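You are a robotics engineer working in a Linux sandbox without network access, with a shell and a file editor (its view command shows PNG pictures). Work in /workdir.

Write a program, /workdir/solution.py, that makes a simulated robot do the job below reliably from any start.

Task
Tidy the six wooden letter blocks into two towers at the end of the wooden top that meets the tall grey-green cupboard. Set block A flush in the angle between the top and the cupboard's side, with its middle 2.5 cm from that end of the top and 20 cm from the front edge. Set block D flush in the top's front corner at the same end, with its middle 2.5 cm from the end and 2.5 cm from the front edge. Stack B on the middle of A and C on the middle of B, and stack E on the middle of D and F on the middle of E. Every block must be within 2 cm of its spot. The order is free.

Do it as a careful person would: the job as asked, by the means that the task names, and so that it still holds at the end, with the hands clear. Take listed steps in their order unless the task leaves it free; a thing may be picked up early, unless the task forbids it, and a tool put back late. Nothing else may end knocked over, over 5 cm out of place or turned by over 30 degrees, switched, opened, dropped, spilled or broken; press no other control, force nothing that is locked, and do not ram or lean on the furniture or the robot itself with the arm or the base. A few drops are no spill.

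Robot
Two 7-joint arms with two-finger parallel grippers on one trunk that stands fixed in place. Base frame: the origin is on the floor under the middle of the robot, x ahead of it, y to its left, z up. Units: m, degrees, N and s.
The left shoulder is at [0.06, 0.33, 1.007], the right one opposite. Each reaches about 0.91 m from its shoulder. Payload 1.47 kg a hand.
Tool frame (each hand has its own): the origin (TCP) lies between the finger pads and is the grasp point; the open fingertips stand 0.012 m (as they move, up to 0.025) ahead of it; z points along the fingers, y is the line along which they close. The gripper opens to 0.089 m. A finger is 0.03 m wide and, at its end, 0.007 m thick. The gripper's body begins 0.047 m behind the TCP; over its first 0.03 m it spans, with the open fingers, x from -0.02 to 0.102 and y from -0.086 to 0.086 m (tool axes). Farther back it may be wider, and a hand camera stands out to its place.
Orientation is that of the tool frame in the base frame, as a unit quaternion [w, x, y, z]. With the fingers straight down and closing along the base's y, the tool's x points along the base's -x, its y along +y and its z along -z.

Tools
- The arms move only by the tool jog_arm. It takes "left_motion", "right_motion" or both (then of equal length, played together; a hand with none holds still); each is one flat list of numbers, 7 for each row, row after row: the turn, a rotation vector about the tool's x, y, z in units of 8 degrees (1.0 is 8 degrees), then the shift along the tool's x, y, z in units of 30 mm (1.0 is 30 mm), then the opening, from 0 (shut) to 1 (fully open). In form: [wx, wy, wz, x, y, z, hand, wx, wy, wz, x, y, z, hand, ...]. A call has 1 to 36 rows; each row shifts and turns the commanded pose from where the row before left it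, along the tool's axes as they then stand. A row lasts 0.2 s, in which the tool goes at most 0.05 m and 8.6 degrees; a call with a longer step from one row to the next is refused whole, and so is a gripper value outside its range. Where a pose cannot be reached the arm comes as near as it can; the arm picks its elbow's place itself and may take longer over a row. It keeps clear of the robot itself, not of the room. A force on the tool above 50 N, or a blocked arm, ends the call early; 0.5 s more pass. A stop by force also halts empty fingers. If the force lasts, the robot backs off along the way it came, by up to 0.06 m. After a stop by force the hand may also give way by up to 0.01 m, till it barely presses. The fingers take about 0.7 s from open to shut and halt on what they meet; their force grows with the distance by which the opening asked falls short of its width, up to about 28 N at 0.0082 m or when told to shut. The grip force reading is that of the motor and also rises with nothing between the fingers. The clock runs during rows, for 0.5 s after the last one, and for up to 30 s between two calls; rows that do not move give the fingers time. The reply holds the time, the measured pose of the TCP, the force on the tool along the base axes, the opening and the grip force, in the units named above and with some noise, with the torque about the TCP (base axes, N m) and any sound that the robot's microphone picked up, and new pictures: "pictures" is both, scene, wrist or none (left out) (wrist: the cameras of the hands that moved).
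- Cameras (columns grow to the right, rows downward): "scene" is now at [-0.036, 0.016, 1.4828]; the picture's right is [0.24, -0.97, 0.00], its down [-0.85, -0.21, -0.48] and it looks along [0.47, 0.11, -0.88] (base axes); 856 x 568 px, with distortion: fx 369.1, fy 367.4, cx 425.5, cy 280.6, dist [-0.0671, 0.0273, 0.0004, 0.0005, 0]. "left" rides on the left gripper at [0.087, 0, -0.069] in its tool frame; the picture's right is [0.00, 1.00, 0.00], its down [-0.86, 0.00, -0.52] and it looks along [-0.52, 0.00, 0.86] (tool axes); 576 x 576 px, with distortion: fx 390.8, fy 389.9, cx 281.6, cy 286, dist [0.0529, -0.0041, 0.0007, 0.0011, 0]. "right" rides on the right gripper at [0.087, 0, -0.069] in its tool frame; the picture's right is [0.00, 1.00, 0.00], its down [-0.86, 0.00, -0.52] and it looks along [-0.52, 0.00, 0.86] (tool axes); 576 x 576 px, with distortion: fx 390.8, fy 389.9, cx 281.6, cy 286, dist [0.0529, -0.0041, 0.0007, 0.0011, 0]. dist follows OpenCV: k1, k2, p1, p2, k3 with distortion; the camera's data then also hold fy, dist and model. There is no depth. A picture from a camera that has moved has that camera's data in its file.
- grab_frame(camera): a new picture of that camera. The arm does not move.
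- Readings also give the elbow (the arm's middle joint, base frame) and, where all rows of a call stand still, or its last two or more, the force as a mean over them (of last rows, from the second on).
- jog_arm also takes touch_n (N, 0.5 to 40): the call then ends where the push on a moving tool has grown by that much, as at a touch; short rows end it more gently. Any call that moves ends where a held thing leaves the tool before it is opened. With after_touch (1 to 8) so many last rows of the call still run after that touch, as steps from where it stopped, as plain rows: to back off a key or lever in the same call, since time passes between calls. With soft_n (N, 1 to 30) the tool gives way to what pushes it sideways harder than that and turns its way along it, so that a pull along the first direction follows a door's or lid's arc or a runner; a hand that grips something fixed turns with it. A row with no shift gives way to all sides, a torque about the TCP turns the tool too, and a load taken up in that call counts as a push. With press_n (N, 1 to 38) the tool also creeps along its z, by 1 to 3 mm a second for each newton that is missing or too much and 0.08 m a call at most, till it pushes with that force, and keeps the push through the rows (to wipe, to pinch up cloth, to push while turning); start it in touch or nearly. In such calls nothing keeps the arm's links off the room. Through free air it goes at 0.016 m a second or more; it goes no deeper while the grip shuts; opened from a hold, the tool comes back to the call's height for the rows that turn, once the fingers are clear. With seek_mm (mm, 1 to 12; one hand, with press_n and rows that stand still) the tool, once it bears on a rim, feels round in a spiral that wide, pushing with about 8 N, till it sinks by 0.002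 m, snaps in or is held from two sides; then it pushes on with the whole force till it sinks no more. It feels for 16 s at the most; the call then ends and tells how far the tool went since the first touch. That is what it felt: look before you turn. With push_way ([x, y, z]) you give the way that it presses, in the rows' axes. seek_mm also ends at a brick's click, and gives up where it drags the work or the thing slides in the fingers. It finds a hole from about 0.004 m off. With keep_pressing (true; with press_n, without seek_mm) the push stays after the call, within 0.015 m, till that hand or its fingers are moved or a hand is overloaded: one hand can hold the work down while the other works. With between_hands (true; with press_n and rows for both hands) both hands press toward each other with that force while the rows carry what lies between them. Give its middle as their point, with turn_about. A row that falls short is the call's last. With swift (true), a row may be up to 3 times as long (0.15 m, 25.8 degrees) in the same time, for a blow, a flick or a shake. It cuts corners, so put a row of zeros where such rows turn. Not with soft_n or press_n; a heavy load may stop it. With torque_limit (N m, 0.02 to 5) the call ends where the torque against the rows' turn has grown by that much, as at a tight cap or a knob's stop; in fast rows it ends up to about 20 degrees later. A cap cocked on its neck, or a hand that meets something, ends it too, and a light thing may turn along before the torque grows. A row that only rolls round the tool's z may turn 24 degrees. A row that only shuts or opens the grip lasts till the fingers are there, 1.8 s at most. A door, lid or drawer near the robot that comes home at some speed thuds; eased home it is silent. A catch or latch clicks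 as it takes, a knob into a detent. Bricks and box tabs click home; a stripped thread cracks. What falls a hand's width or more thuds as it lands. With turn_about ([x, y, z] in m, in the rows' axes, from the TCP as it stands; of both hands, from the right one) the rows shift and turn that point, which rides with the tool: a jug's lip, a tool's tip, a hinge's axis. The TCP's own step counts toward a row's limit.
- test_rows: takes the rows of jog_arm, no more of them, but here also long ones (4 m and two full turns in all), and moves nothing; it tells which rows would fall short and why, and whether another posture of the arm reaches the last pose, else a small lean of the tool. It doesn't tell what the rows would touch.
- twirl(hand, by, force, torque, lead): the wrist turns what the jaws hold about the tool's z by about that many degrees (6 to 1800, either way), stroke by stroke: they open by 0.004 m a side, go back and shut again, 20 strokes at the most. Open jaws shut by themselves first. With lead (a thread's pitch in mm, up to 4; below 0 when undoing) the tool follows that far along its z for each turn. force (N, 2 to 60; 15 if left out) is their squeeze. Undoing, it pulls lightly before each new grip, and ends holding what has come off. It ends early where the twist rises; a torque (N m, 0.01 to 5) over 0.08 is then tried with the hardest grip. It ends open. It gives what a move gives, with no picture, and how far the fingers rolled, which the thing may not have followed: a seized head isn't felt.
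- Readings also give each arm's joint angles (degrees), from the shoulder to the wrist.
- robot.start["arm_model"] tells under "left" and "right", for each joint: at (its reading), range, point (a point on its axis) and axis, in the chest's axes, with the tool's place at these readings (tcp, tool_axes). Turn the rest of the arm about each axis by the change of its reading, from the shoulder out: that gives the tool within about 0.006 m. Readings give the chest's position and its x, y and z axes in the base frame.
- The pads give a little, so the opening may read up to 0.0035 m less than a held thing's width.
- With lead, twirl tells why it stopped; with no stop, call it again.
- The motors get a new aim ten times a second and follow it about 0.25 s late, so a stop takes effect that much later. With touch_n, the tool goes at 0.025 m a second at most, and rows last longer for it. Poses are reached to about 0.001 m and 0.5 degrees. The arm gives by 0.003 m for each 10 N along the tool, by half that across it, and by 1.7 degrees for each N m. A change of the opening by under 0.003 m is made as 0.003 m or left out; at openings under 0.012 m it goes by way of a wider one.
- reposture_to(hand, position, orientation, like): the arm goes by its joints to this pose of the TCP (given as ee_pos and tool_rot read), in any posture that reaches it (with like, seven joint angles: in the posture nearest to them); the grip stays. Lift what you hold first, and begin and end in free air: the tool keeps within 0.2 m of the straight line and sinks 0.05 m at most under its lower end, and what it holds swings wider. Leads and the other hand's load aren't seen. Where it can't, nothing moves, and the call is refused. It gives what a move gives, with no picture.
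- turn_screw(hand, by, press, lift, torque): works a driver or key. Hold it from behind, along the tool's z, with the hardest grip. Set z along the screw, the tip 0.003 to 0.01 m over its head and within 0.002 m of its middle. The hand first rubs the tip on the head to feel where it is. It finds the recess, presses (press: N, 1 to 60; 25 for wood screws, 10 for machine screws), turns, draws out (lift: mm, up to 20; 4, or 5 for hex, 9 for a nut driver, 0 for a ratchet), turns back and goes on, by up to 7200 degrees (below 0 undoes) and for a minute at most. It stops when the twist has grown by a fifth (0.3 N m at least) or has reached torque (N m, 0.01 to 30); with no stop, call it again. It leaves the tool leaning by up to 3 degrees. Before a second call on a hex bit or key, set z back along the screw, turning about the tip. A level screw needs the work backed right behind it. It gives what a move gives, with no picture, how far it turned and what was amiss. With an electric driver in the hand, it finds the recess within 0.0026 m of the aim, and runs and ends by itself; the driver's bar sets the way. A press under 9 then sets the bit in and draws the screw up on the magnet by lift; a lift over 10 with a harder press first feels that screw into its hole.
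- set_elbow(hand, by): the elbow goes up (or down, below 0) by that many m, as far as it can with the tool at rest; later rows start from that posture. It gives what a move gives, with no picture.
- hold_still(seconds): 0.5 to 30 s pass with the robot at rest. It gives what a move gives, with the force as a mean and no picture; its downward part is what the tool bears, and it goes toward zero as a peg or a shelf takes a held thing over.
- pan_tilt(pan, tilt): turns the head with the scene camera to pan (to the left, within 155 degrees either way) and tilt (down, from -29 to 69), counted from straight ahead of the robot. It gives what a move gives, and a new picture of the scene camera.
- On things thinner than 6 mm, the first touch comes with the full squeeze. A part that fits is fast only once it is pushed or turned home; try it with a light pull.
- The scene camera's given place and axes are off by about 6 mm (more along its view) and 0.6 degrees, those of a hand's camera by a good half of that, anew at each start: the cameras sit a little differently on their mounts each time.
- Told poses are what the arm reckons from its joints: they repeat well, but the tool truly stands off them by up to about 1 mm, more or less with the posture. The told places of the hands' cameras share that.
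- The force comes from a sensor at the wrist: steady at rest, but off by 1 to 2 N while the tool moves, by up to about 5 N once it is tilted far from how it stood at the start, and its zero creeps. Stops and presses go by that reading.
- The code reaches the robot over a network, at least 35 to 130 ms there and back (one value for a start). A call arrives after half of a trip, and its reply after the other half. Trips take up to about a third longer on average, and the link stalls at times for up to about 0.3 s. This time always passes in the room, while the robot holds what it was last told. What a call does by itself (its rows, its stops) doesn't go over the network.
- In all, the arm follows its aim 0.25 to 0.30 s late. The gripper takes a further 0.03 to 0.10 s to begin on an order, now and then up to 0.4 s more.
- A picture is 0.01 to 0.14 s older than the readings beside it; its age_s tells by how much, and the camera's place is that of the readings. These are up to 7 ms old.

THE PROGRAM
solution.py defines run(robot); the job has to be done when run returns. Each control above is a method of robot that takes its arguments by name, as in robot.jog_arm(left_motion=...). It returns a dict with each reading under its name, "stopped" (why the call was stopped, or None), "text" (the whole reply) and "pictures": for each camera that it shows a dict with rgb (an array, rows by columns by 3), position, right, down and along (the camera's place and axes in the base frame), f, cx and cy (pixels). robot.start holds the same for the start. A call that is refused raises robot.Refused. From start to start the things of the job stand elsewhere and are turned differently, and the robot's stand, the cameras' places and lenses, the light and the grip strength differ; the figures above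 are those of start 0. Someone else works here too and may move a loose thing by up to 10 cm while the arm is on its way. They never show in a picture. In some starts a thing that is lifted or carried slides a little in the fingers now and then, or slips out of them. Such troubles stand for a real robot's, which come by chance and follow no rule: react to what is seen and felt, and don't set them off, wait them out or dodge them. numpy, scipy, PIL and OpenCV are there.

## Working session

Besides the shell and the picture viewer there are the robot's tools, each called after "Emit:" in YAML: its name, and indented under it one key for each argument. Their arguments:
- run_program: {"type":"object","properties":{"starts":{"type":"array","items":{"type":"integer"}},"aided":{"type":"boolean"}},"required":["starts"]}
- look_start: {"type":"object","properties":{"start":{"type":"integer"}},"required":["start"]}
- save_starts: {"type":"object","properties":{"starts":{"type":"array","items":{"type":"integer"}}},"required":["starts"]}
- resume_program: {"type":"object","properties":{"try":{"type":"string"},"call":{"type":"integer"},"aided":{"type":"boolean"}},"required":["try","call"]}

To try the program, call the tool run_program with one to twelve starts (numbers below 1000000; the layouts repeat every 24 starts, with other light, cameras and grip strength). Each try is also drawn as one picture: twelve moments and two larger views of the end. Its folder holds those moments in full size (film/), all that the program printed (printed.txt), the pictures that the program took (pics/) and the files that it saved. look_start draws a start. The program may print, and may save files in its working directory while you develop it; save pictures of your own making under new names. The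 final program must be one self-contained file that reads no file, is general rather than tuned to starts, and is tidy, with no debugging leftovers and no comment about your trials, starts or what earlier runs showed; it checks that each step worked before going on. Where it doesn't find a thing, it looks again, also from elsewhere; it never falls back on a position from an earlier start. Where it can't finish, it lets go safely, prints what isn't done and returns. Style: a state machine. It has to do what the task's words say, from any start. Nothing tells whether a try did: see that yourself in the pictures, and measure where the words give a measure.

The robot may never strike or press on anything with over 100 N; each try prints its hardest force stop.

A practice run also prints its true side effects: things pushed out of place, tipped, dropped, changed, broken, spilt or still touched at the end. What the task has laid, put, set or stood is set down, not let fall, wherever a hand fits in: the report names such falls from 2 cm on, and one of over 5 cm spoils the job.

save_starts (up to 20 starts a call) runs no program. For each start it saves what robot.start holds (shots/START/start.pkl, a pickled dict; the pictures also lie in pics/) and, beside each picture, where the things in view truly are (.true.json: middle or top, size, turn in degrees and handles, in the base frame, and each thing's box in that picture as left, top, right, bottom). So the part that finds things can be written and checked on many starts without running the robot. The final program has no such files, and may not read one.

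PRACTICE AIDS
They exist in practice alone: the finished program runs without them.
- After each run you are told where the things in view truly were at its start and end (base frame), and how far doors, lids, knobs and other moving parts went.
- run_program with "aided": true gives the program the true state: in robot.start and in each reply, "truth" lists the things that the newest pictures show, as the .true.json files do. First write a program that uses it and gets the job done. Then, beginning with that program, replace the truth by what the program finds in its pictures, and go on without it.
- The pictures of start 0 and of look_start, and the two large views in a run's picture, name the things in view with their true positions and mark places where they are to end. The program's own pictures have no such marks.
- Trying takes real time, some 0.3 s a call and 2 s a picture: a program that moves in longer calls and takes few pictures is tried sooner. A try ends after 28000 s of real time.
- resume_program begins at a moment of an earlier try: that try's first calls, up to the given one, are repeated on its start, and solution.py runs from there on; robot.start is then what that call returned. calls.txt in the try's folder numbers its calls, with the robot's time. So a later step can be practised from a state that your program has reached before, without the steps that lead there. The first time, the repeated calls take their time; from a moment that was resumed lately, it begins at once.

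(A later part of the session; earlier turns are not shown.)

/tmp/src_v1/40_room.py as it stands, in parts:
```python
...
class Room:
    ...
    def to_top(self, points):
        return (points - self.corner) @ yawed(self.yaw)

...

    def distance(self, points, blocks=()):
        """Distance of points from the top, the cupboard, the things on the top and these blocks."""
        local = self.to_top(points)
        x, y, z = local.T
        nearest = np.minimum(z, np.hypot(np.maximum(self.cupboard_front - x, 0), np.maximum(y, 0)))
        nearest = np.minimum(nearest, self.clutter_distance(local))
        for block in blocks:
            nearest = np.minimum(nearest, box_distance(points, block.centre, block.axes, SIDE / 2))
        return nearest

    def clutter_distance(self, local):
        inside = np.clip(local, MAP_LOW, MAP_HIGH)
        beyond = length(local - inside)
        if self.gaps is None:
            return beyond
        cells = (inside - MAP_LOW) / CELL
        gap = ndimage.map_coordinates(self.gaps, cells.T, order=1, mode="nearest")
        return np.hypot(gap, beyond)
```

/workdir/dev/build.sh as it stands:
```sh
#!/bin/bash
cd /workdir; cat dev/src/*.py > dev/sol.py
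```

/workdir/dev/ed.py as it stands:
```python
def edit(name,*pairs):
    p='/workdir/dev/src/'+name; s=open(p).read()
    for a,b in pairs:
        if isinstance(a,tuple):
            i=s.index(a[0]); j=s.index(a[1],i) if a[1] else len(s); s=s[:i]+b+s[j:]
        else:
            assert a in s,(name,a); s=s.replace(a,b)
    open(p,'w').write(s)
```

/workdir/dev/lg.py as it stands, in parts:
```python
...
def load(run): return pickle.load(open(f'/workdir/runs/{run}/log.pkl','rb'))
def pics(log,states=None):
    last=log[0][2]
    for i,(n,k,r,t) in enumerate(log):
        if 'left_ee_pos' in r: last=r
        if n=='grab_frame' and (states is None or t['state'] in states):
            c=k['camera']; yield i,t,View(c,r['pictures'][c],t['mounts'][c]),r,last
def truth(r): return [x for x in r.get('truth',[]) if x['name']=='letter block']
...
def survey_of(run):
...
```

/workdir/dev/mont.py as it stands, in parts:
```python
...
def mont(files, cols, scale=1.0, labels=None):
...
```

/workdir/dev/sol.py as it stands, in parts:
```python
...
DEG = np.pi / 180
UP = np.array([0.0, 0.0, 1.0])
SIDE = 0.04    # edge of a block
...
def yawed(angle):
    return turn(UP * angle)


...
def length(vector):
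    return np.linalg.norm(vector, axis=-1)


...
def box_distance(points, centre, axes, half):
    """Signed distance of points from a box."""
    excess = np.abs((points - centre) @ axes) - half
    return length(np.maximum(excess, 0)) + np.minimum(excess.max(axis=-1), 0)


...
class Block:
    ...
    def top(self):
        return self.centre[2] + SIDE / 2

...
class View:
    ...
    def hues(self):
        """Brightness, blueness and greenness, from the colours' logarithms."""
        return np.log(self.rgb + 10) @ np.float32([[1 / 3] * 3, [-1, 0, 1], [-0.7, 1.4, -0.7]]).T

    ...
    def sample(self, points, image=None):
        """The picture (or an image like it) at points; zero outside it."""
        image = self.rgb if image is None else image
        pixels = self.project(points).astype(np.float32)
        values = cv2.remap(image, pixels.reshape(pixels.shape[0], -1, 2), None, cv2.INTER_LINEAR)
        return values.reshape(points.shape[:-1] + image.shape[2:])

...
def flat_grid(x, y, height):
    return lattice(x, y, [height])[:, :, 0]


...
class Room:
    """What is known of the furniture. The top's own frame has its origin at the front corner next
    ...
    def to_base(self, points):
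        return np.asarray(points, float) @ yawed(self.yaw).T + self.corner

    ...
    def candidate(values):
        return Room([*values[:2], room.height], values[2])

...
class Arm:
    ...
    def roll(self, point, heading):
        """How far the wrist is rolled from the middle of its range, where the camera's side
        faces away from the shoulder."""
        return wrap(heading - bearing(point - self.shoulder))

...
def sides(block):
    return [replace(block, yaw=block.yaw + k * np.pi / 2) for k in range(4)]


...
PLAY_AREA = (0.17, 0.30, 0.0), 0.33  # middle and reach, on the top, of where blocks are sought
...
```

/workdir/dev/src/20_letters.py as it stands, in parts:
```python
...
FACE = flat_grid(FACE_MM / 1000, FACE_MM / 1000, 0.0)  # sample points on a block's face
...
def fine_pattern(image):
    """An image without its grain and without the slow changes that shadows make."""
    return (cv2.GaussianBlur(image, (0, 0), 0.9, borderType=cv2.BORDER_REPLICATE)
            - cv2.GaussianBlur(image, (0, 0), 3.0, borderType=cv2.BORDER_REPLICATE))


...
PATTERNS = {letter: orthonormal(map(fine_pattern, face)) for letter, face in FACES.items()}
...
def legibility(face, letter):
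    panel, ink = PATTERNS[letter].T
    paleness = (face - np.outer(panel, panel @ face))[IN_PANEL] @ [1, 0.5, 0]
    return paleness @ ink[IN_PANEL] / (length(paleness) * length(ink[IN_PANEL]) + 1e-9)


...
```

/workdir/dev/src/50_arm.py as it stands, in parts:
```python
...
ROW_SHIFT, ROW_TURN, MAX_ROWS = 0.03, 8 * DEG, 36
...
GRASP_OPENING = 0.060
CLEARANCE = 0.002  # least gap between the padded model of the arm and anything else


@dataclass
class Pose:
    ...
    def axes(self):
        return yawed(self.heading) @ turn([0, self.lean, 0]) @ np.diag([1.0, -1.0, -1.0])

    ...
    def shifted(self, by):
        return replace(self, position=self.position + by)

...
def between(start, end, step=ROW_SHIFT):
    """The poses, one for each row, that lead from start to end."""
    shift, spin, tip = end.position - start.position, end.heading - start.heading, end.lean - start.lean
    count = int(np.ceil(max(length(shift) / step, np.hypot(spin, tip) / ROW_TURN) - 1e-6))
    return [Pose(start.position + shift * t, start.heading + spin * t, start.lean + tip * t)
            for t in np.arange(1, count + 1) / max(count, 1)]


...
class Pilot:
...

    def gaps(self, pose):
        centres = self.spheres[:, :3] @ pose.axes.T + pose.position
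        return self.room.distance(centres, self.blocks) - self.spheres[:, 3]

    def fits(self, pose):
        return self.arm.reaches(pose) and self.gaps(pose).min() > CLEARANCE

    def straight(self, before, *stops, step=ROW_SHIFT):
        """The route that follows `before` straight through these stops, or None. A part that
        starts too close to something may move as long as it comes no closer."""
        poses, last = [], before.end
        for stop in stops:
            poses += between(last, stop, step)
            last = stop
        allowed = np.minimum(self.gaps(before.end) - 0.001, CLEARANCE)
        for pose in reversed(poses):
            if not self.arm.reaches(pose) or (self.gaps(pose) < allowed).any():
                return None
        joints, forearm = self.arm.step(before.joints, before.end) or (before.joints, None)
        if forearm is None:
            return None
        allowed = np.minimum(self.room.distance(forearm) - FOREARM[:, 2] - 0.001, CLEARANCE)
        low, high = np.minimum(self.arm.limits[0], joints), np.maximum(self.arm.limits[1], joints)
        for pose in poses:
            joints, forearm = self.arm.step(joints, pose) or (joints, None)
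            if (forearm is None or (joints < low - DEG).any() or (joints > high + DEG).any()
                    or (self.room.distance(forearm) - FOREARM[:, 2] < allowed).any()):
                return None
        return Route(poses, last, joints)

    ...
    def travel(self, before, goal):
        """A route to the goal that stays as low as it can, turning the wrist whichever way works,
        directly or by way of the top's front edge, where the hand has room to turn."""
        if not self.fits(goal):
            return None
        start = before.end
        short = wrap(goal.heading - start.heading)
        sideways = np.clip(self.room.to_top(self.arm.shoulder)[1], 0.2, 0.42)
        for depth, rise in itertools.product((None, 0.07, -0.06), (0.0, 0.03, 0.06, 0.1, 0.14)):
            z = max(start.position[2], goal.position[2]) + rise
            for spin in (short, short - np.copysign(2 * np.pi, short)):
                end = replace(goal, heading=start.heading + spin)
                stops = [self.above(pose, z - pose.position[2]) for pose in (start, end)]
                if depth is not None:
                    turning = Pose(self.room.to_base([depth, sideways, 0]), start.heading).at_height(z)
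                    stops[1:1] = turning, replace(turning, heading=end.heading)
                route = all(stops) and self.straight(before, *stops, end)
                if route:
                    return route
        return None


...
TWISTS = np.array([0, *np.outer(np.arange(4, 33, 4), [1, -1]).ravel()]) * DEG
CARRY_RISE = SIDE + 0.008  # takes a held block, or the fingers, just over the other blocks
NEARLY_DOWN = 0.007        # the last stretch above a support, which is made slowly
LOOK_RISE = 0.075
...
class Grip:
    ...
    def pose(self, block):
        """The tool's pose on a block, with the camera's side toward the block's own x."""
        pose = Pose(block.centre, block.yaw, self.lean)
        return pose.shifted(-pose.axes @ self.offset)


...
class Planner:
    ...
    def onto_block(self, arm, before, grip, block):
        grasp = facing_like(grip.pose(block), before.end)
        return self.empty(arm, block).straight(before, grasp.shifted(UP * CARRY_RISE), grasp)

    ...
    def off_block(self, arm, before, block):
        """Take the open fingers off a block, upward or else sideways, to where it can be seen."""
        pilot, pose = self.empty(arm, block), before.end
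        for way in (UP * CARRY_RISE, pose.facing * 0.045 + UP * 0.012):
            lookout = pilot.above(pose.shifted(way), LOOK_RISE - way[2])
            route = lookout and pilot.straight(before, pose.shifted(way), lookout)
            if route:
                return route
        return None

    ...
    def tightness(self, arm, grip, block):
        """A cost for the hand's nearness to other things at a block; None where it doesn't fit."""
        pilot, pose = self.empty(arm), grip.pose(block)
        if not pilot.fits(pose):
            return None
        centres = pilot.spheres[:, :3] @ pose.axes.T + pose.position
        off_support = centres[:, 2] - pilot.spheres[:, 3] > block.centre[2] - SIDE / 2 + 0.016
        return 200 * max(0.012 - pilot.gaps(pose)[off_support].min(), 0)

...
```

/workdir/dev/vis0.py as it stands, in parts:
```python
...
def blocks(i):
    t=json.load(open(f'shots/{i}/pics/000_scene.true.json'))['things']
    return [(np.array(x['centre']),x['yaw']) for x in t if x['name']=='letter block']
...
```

View /workdir/runs/009_start5/film.png

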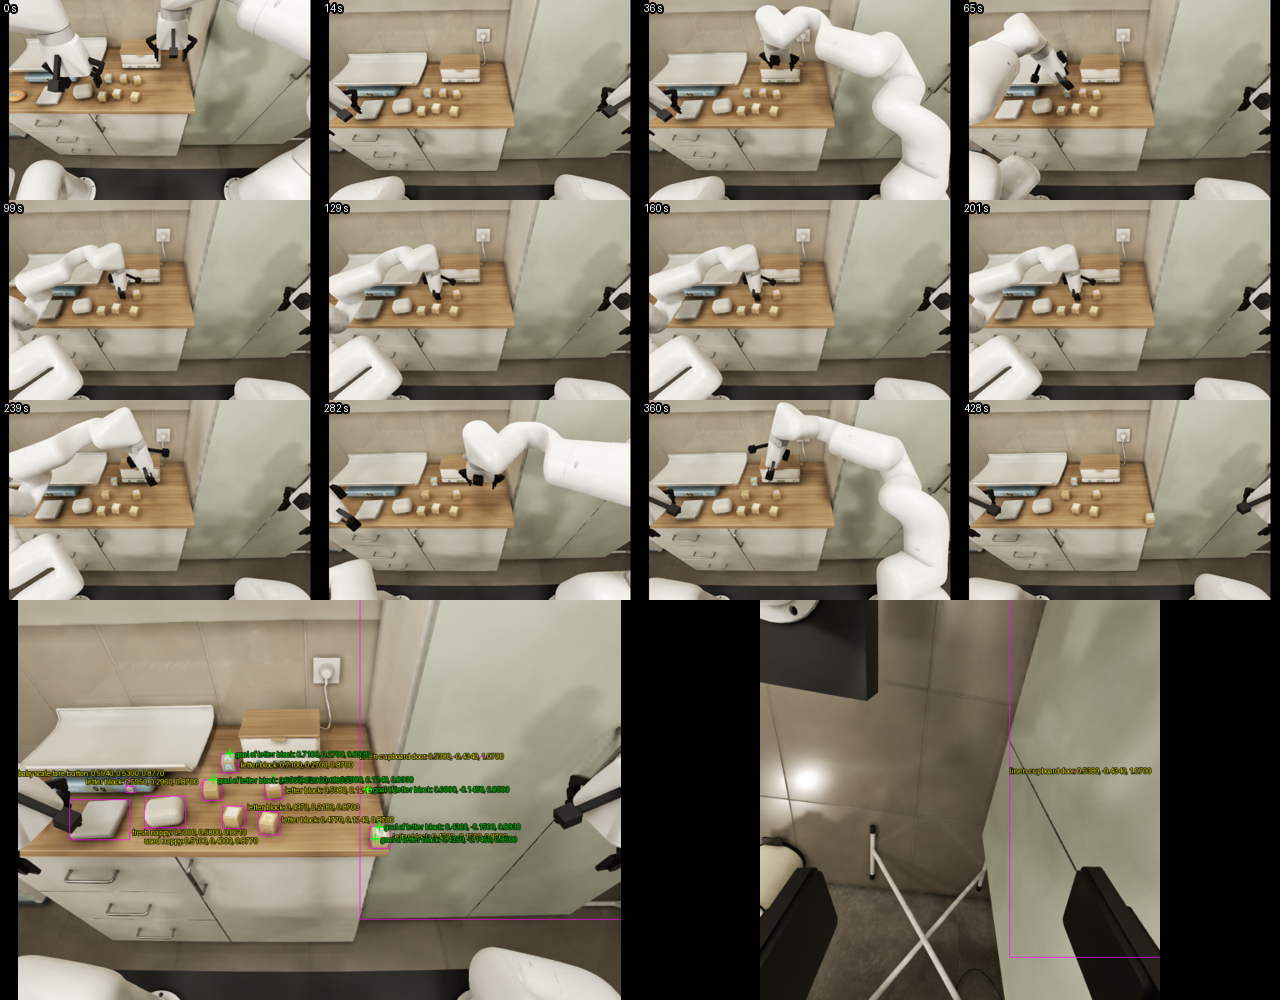

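```bash
cd /workdir; cat > /tmp/e.py <<'E'
import sys; sys.path.insert(0,'/workdir/dev')
from ed import edit
edit('40_room.py',(('    def distance(self, points, blocks=()):','    def clutter_distance'),'''    def distance(self, points):
        """Distance of points from the top, the cupboard and the other things on the top."""
        local = self.to_top(points)
        x, y, z = local.T
        cupboard = np.hypot(np.maximum(self.cupboard_front - x, 0), np.maximum(y, 0))
        return np.min([z, cupboard, self.clutter_distance(local)], axis=0)

'''))
edit('50_arm.py',('''CLEARANCE = 0.002  # least gap between the padded model of the arm and anything else
''','''CLEARANCE = 0.002  # least gap between the padded model of the arm and anything else
LEEWAY = np.array([[0.006], [0.016]])  # the gaps kept while travelling: to the room, to blocks
'''),
('''    def gaps(self, pose):
        centres = self.spheres[:, :3] @ pose.axes.T + pose.position
        return self.room.distance(centres, self.blocks) - self.spheres[:, 3]
''','''    def gaps(self, pose):
        """Two rows: each sphere's distance from the room, and from the blocks."""
        centres = self.spheres[:, :3] @ pose.axes.T + pose.position
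        to_blocks = np.ones(len(centres))
        for block in self.blocks:
            to_blocks = np.minimum(to_blocks, box_distance(centres, block.centre, block.axes, SIDE / 2))
        return np.array([self.room.distance(centres), to_blocks]) - self.spheres[:, 3]
'''),
('''    def straight(self, before, *stops, step=ROW_SHIFT):''','''    def straight(self, before, *stops, leeway=CLEARANCE):'''),
('''            poses += between(last, stop, step)''','''            poses += between(last, stop)'''),
('''        allowed = np.minimum(self.gaps(before.end) - 0.001, CLEARANCE)
''','''        allowed = np.minimum(self.gaps(before.end) - 0.001,
                             np.clip(self.gaps(last) - 0.001, CLEARANCE, leeway))
'''),
('''self.straight(before, *stops, end)''','''self.straight(before, *stops, end, leeway=LEEWAY)'''),
('''pilot.gaps(pose)[off_support].min()''','''pilot.gaps(pose)[:, off_support].min()'''),
('''CARRY_RISE = SIDE + 0.008  # takes a held block, or the fingers, just over the other blocks
''','''FINGER_RISE = SIDE + 0.008  # takes the fingers just over the other blocks
CARRY_RISE = SIDE + 0.015   # the same for a held block, which may sag in the fingers
'''),
('grasp.shifted(UP * CARRY_RISE)','grasp.shifted(UP * FINGER_RISE)'),
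('for way in (UP * CARRY_RISE,','for way in (UP * FINGER_RISE,'),
)
E
python3 /tmp/e.py && bash dev/build.sh; cat dev/t6.py | head -60; cat dev/t10.py | head -40
```

```text
import sys,pickle,time,json; sys.path.insert(0,'dev')
from sol import *
from vis0 import blocks
def mkroom(st):
    B=blocks(st); dx=B[3][0][0]-0.43
    t=json.load(open(f'shots/{st}/pics/000_scene.true.json'))['things']
    dy=[x['centre'][1] for x in t if x['name']=='used nappy'] or [0.4]; dy=dy[0]-0.4
    room=Room([.354+dx,-.175+dy,.85],0.0); room.cupboard_front=0.10
    cells=lattice(*[np.arange(l,h+CELL/2,CELL) for l,h in zip(MAP_LOW,MAP_HIGH)])+[.354,-.175,0]
    solid=np.zeros(cells.shape[:3],bool)
    for lo,hi in (((.655,-.015,0),(1,.235,.12)),((.42,.355,0),(.5,.445,.07)),((.535,.34,0),(1,1,.13)),((.39,.52,0),(.52,.64,.05))):
        solid|=((cells>=lo)&(cells<=hi)).all(-1)
    room.gaps=ndimage.distance_transform_edt(~solid)*CELL-CELL/2
    return room,{l:Block(c,y*DEG) for l,(c,y) in zip(LETTERS,B)}
def setarm(a,r): a.pose=replace(r.end,heading=wrap(r.end.heading)); a.joints=r.joints; a.axes=r.end.axes
def park(a,room,j7):
    sg=1 if a.hand=='left' else -1
    az=np.arctan2(.12*sg,.2); q=np.radians([-sg*az/DEG,-48,0,137,0,90,j7]); p,R,_,_=a.chain(q)
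    a.joints=q; a.axes=R; a.pose=Pose(p,np.arctan2(R[0,1],-R[1,1]),np.arctan2(-R[2,0],-R[2,2]))
def solve(st,rng=None):
    s=pickle.load(open(f'shots/{st}/start.pkl','rb')); arms={h:Arm(h,s) for h in HANDS}
    room,B=mkroom(st); out=[]; busy=None
    for a in arms.values(): park(a,room,110)
    t=time.time()
    for l in LETTERS:
        if rng is not None and rng.random()<.5:
            for _ in range(100):
                d=rng.uniform(.03,.1); an=rng.uniform(0,7); c=B[l].centre+[d*np.cos(an),d*np.sin(an),0]; lo=room.to_top(c)
                if lo[0]>.03 and room.clutter_distance(lo[None])[0]>.032 and all(length(c-b.centre)>.058 for k,b in B.items() if k!=l): B[l]=Block(c,rng.uniform(0,7)); break
        for it in range(3):
            tgt=Block(room.spot(l),room.yaw); P=Planner(arms.values(),room,B,l)
            m=P.plan_toward(B[l],tgt,busy); direct=m and m.target.apart(tgt)<.02
            if not m: out.append(l+':FAIL'); B[l]=tgt; break
            a=m.arm
            if busy is not None and busy is not a: park(busy,room,busy.joints[6]/DEG)
            busy=a
            r=P.to_block(a,a.here,m.grip,m.source); n=len(r.poses); r=P.onto_block(a,r,m.grip,m.source); n+=len(P.to_target(a,r,m.grip,m.target).poses); r=P.rehearse_setting(a,r,m.grip,m.target); setarm(a,r)
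            out.append('%s%s:%s l%d h%d n%d'%(l,'' if direct else '*',a.hand[0],round(m.grip.lean/DEG),round(wrap(m.target.yaw)/DEG),n)); B[l]=m.target
            if direct: break
    print(st,room.corner[:2].round(2),'%.0fs'%(time.time()-t),' | '.join(out),np.degrees(busy.joints[:3]).round(),flush=True)
if __name__=='__main__':
    seed=int(sys.argv[1])
    for st in map(int,sys.argv[2:]): solve(st,np.random.default_rng(seed*100+st) if seed else None)
import sys; sys.path.insert(0,'dev')
from lg import *
S=pickle.load(open('/tmp/S.pkl','rb')); ims=[]
for r,(o,V,room,B) in S.items():
    V=V[:9]
    if '-v' in sys.argv:
      for ax,st in ((0,np.arange(.02,.5,.005)),(1,np.arange(.03,.2,.003))):
        P=[room.to_top(edge_points(v,room,ax,st))[:,ax]*1000 for v in V]
        print(ax,[(len(p),int(np.median(p)),int(p.std())) for p in P if len(p)])
    e=fit_edges(V,room); print(r,e and (e.corner,round(e.yaw/DEG,2)))
    gaps=map_clutter([o,*V],e or room,B.values()); so=gaps<0; z=np.arange(so.shape[2])
    top=(so*(z+1)).max(2); bot=np.where(so.any(2),so.argmax(2)+1,0)
    g=(e or room).to_base(flat_grid(np.arange(.565,-.025,-.002),np.arange(.905,-.005,-.002),0))
    ims.append(o.sample(g)[...,::-1].astype(np.uint8))
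    for hm in (top,bot): ims.append(cv2.resize(cv2.applyColorMap((hm[::-1,::-1]*18).astype(np.uint8),cv2.COLORMAP_JET),None,fx=5,fy=5,interpolation=0))
cv2.imwrite('dev/m1.png',mont(ims,3))
```

```bash
cd /workdir; cat > /tmp/a.py <<'E'
import sys; sys.path.insert(0,'/workdir/dev')
from lg import *
log=load('009_start5')
P=[p for p in pics(log,('dropped','search')) if p[0]>118]
print([(p[0],p[2].camera[0]) for p in P])
c=np.array([.595,.296,.89]); ims=[]
for i,t,v,r,_ in P[:18]:
    g=flat_grid(c[0]-np.arange(-.06,.06,.0005),c[1]-np.arange(-.06,.06,.0005),.8886)
    ims.append(v.sample(g)[...,::-1].astype(np.uint8))
cv2.imwrite('/tmp/m.png',mont(ims,6))
E
OMP_NUM_THREADS=1 python3 /tmp/a.py
```

```text
[(121, 'l'), (123, 'l'), (125, 'l'), (127, 'l'), (129, 'l'), (134, 'r'), (136, 'r'), (138, 'r'), (140, 'r'), (145, 'l'), (147, 'l'), (149, 'l'), (151, 'l'), (155, 'r'), (157, 'r'), (159, 'r'), (161, 'r')]
```

View /tmp/m.png

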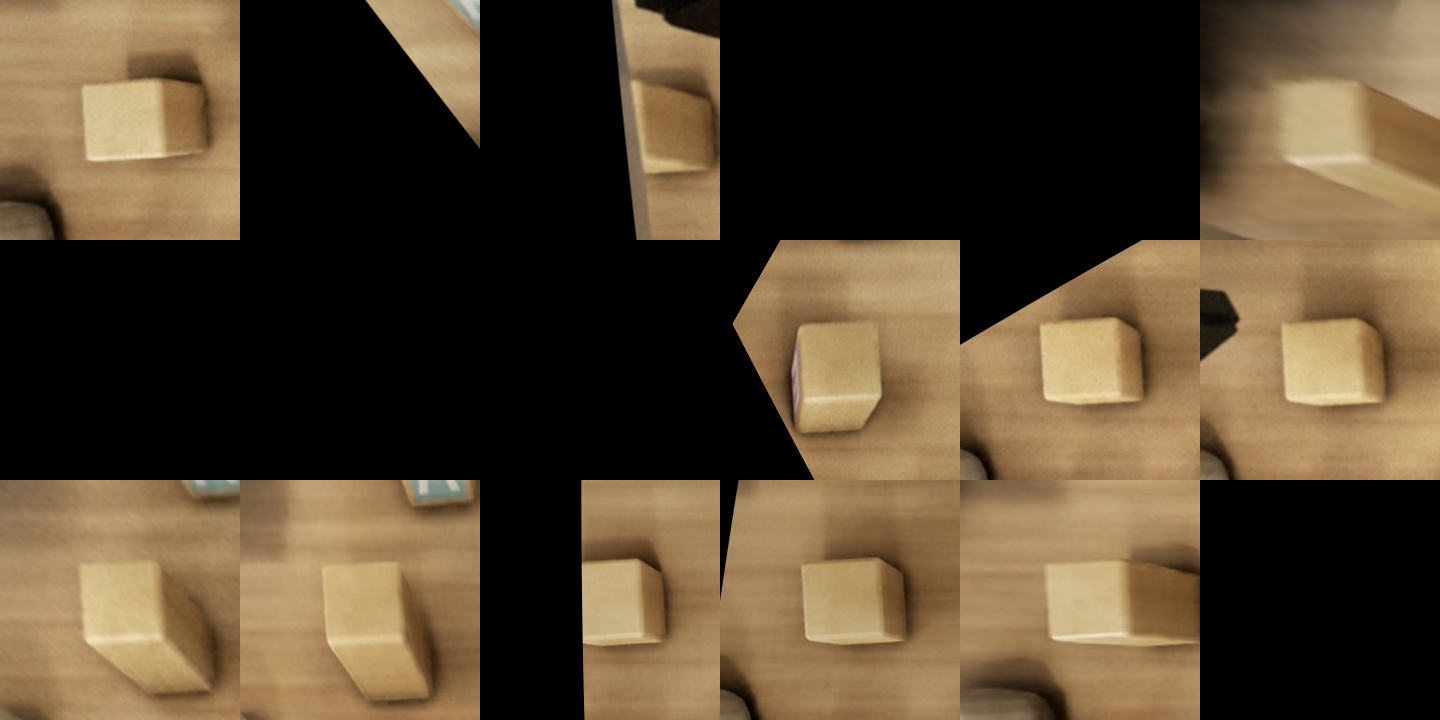

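```bash
cd /workdir; cat > dev/src/30_bare.py <<'E'

def square_scores(views, grid, step):
    """For each point of a level grid, how well the pictures show a block's bare face there, square
    to the grid: the weakest of its four edges, less the detail inside."""
    edges, detail, count = np.zeros((2, *grid.shape[:2])), 0.0, 1.0
    out, along, inside = (round(size / step) for size in (SIDE / 2 - 0.0007, 0.028, 0.030))
    for view in views:
        shown = view.sample(grid, view.usable) > 0.99
        shown = ndimage.minimum_filter(shown, 2 * out + round(0.01 / step), mode="constant")
        brightness = view.sample(grid, view.hues[..., 0])
        for axis in (0, 1):
            rise = ndimage.gaussian_filter(brightness, 0.0012 / step, order=np.eye(2, dtype=int)[axis])
            rise *= 0.003 / step
            edge = np.minimum(np.abs(ndimage.uniform_filter1d(rise, along | 1, 1 - axis)), 0.2)
            edges = edges + 0
            edges[axis] += 0 * edge
    return edges
E
cat > /tmp/b.py <<'E'
import sys,time; sys.path.insert(0,'/workdir/dev')
from lg import *
def square_scores(views, grid, step):
    out, span = round((SIDE / 2 - 0.0005) / step), round(0.028 / step) | 1
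    edges, detail, count = np.zeros((2, 2, *grid.shape[:2])), 0.0, 0.5
    for view in views:
        shown = ndimage.minimum_filter(view.sample(grid, view.usable) > 0.99, 2 * span - 3, mode="constant")
        brightness = view.sample(grid, view.hues[..., 0])
        for axis, order in enumerate([(1, 0), (0, 1)]):
            rise = ndimage.gaussian_filter(brightness, 0.0012 / step, order) * 0.003 / step
            edge = np.minimum(np.abs(ndimage.uniform_filter1d(rise, span, 1 - axis)), 0.2)
            edges[axis] += shown * [np.roll(edge, out, axis), np.roll(edge, -out, axis)]
            detail += shown * ndimage.uniform_filter(np.abs(rise), span)
        count += shown
    return (edges.prod(axis=(0, 1)) ** 0.25 - detail) / count
def find_bare(views,height,middle,reach,known=(),dbg=False):
    best=Block(np.array([*middle[:2],height-SIDE/2]),0.0)
    for step,yaws in ((0.0015,np.arange(-45,45,6)),(0.0005,np.arange(-4,5))):
        span=np.arange(-reach-.03,reach+.03,step); found=[]
        for yaw in best.yaw+yaws*DEG:
            grid=flat_grid(span,span,SIDE/2)@yawed(yaw).T+best.centre
            sc=square_scores(views,grid,step)
            for b in known: sc[length(grid-b.centre-UP*SIDE/2)<.035]=0
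            found.append((sc.max(),Block(grid[np.unravel_index(sc.argmax(),sc.shape)]-UP*SIDE/2,yaw)))
        score,best=max(found,key=lambda f:f[0]); reach=.003
    return score,best
if __name__=='__main__':
    log=load('009_start5')
    P=[p for p in pics(log,('dropped','search')) if p[0]>118]
    room=Room(*P[0][1]['room'][:2]); c=np.array([.595,.296,.89]); h=room.height+SIDE
    print(truth(P[-1][3])[-2:])
    for p in P:
        s,b=find_bare([p[2]],h,c,.01); print(p[0],round(s,3),b.centre,round(b.yaw/DEG,1))
    for grp in (P[0:1],P[1:5],P[5:9],P[9:13],P[13:17],P):
        t=time.time(); V=[p[2] for p in grp]
        for lv in (0,1):
            s,b=find_bare(V,h+lv*SIDE,room.to_base(PLAY_AREA[0]),.33); print(lv,round(s,3),b.centre,round(b.yaw/DEG,1),end=' | ')
            s,b=find_bare(V,h+lv*SIDE,room.to_base(PLAY_AREA[0]),.33,[b]); print(round(s,3),b.centre,round(time.time()-t,1))
E
rm dev/src/30_bare.py; OMP_NUM_THREADS=1 python3 /tmp/b.py
```

```text
[{'name': 'letter block', 'centre': [0.595, 0.296, 0.87], 'size': [0.04, 0.04, 0.04], 'yaw': 84.0, 'tilt': 90, 'foot_top_z': [0.85, 0.89]}, {'name': 'letter block', 'centre': [0.497, 0.218, 0.87], 'size': [0.04, 0.04, 0.04], 'yaw': 172.0, 'tilt': 0, 'foot_top_z': [0.85, 0.89]}]
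121 0.123 [0.5955 0.2955 0.8686] 3.0
123 0.0 [0.4919 0.2993 0.8686] -49.0
125 0.0 [0.4919 0.2993 0.8686] -49.0
127 0.0 [0.4919 0.2993 0.8686] -49.0
129 0.0 [0.4919 0.2993 0.8686] -49.0
134 0.002 [0.5455 0.2955 0.8686] -49.0
136 0.0 [0.4919 0.2993 0.8686] -49.0
138 0.0 [0.4919 0.2993 0.8686] -49.0
140 0.0 [0.4919 0.2993 0.8686] -49.0
145 0.1 [0.594  0.2958 0.8686] 5.0
147 0.12 [0.595  0.2965 0.8686] 5.0
149 0.114 [0.5945 0.2955 0.8686] 1.0
151 0.085 [0.594  0.2959 0.8686] 3.0
155 0.088 [0.5936 0.2949 0.8686] 4.0
157 0.0 [0.4919 0.2993 0.8686] -49.0
159 0.118 [0.5951 0.2959 0.8686] -1.0
161 0.121 [0.5946 0.2935 0.8686] 3.0
0 0.123 [0.5954 0.2955 0.8686] 3.0 | 0.114 [0.4969 0.2178 0.8686] 1.5
1 0.024 [0.5591 0.2258 0.9086] -4.0 | 0.021 [0.5963 0.2628 0.9086] 3.1
0 0.065 [0.4922 0.2193 0.8686] -25.0 | 0.099 [0.4767 0.1228 0.8686] 5.3
1 0.031 [ 0.3897 -0.0195  0.9086] -46.0 | 0.026 [0.4568 0.1954 0.9086] 10.5
0 0.094 [0.6921 0.011  0.8686] 11.0 | 0.093 [0.4766 0.1215 0.8686] 4.9
1 0.093 [0.6228 0.0455 0.9086] 8.0 | 0.054 [0.6226 0.0836 0.9086] 10.0
0 0.141 [0.4969 0.2178 0.8686] -8.0 | 0.14 [0.5939 0.2954 0.8686] 5.2
1 0.044 [0.5884 0.2766 0.9086] 14.0 | 0.04 [0.7424 0.0064 0.9086] 10.2
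0 0.14 [0.4977 0.2162 0.8686] -7.0 | 0.134 [0.594  0.2939 0.8686] 5.0
1 0.076 [0.6326 0.0912 0.9086] -1.0 | 0.04 [0.475  0.1752 0.9086] 10.2
0 0.147 [0.4968 0.2173 0.8686] -10.0 | 0.147 [0.594  0.2949 0.8686] 22.0
1 0.043 [ 0.2912 -0.1812  0.9086] 11.0 | 0.041 [ 0.292  -0.0959  0.9086] 44.1
```

```bash
cd /workdir; cat > dev/src/30_bare.py <<'E'

# ---------------------------------------------------------------------------- tumbled blocks
# A block has its letter on the top and, upright, on one side. Its other faces are bare wood.

SIDE_FACE = np.array([[0.0, 0, 1], [1, 0, 0], [0, 1, 0]])  # right, up and outward on the side at +x


def square_scores(views, grid, step):
    """For each point of a level grid, how well the pictures show a bare face there, square to the
    grid: the strength of its four edges, less the detail between them."""
    out, span = round((SIDE / 2 - 0.0005) / step), round(0.028 / step) | 1
    edges, detail, count = np.zeros((2, 2, *grid.shape[:2])), 0.0, 0.5
    for view in views:
        shown = ndimage.minimum_filter(view.sample(grid, view.usable) > 0.99, 2 * span - 3, mode="constant")
        brightness = view.sample(grid, view.hues[..., 0])
        for axis, order in enumerate([(1, 0), (0, 1)]):
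            rise = ndimage.gaussian_filter(brightness, 0.0012 / step, order) * 0.003 / step
            edge = np.minimum(np.abs(ndimage.uniform_filter1d(rise, span, 1 - axis)), 0.2)
            edges[axis] += shown * [np.roll(edge, out, axis), np.roll(edge, -out, axis)]
            detail += shown * ndimage.uniform_filter(np.abs(rise), span)
        count += shown
    return (edges.prod(axis=(0, 1)) ** 0.25 - detail) / count


def find_bare_top(views, middle, reach, possible=lambda centres: True):
    """The block, at the level of `middle` and within reach of it, whose outline shows best; or None."""
    best = Block(middle, 0.0)
    for step, yaws in ((0.0015, np.arange(-45, 45, 6)), (0.0005, np.arange(-4, 5))):
        span, found = np.arange(-reach - 0.027, reach + 0.027, step), []
        for yaw in best.yaw + yaws * DEG:
            centres = flat_grid(span, span, 0.0) @ yawed(yaw).T + best.centre
            scores = square_scores(views, centres + UP * SIDE / 2, step) * possible(centres)
            found.append((scores.max(), Block(centres[np.unravel_index(scores.argmax(), scores.shape)], yaw)))
        score, best = max(found, key=lambda candidate: candidate[0])
        reach = 0.003
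    return best if score > 0.06 else None


def read_side(views, side, letter):
    """How squarely the pictures face a block's side at +x, how much of what they show there is
    this letter's panel, and by how many quarter turns the letter is off upright."""
    outward = side.axes[:, 0]
    middle = side.centre + outward * SIDE / 2

    def squareness(view):
        way = view.position - middle
        return way @ outward / length(way) * view.sample(FACE @ axes.T + middle, view.usable).min()

    axes = side.axes @ SIDE_FACE
    view, readings = max(views, key=squareness), []
    for k, shift in itertools.product(range(4), flat_grid(*[[-0.0015, 0, 0.0015]] * 2, 0.0).reshape(-1, 3)):
        points = (FACE @ yawed(k * np.pi / 2).T + shift) @ axes.T + middle
        face = fine_pattern(view.sample(points, view.hues)).reshape(-1, 3)
        readings.append((np.sum((PATTERNS[letter].T @ face) ** 2) / (np.sum(face ** 2) + 0.01),
                         legibility(face, letter), k))
    return squareness(view), max(readings)[0], max(readings, key=lambda reading: reading[1])[2]

E
bash dev/build.sh; cat > dev/t11.py <<'E'
import sys,os; sys.path.insert(0,'/workdir/dev')
from lg import *
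rows=[]
for run in sys.argv[1:]:
    over,V,room,B=survey_of(run)
    for L,b in B.items():
        for v in V:
            for j,s in enumerate(sides(b)):
                sq,q,k=read_side([v],s,L)
                if sq>.2: rows.append((sq,q,k,j==3,L))
pickle.dump(rows,open('/tmp/rows.pkl','wb'))
for lo,hi in ((.2,.3),(.3,.4),(.4,.55),(.55,1)):
    for F in (False,True):
        P=[r for r in rows if lo<r[0]<=hi and r[3] and (r[4]=='F')==F]; N=[r for r in rows if lo<r[0]<=hi and not r[3] and (r[4]=='F')==F]
        if P and N: print(lo,'F' if F else '-',len(P),np.percentile([r[1] for r in P],[0,10,25,50,90]).round(2),'upright %.2f'%np.mean([r[2]==0 for r in P if r[1]>.35] or [0]),'| bare',len(N),np.percentile([r[1] for r in N],[50,90,99,100]).round(2))
E
OMP_NUM_THREADS=1 python3 dev/t11.py 008_start0 008_start2 009_start1 009_start3 009_start4 009_start5 006_start20
```

```text
Traceback (most recent call last):
  File "/workdir/dev/t11.py", line 5, in <module>
    over,V,room,B=survey_of(run)
                  ~~~~~~~~~^^^^^
  File "/workdir/dev/lg.py", line 15, in survey_of
    V=[View(v.camera,v.picture,M[v.camera]) for i,t,v,r,_ in pics(log,('survey',))]
                                                             ~~~~^^^^^^^^^^^^^^^^^
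  File "/workdir/dev/lg.py", line 9, in pics
    if n=='grab_frame' and (states is None or t['state'] in states):
                                              ~^^^^^^^^^
TypeError: 'NoneType' object is not subscriptable
```

```bash
cd /workdir; OMP_NUM_THREADS=1 python3 dev/t11.py 008_start0 008_start2 009_start1 009_start3 009_start4 009_start5
```

```text
0.2 - 10 [0.26 0.28 0.37 0.42 0.51] upright 1.00 | bare 61 [0.18 0.28 0.35 0.36]
0.2 F 7 [0.22 0.38 0.49 0.52 0.69] upright 0.83 | bare 10 [0.15 0.21 0.23 0.23]
0.3 - 6 [0.58 0.61 0.66 0.69 0.72] upright 1.00 | bare 78 [0.16 0.27 0.34 0.35]
0.4 - 6 [0.51 0.56 0.62 0.65 0.76] upright 1.00 | bare 34 [0.13 0.21 0.32 0.35]
0.4 F 2 [0.59 0.59 0.6  0.61 0.62] upright 1.00 | bare 9 [0.11 0.21 0.27 0.28]
0.55 - 4 [0.72 0.73 0.76 0.78 0.81] upright 1.00 | bare 63 [0.12 0.21 0.28 0.31]
```

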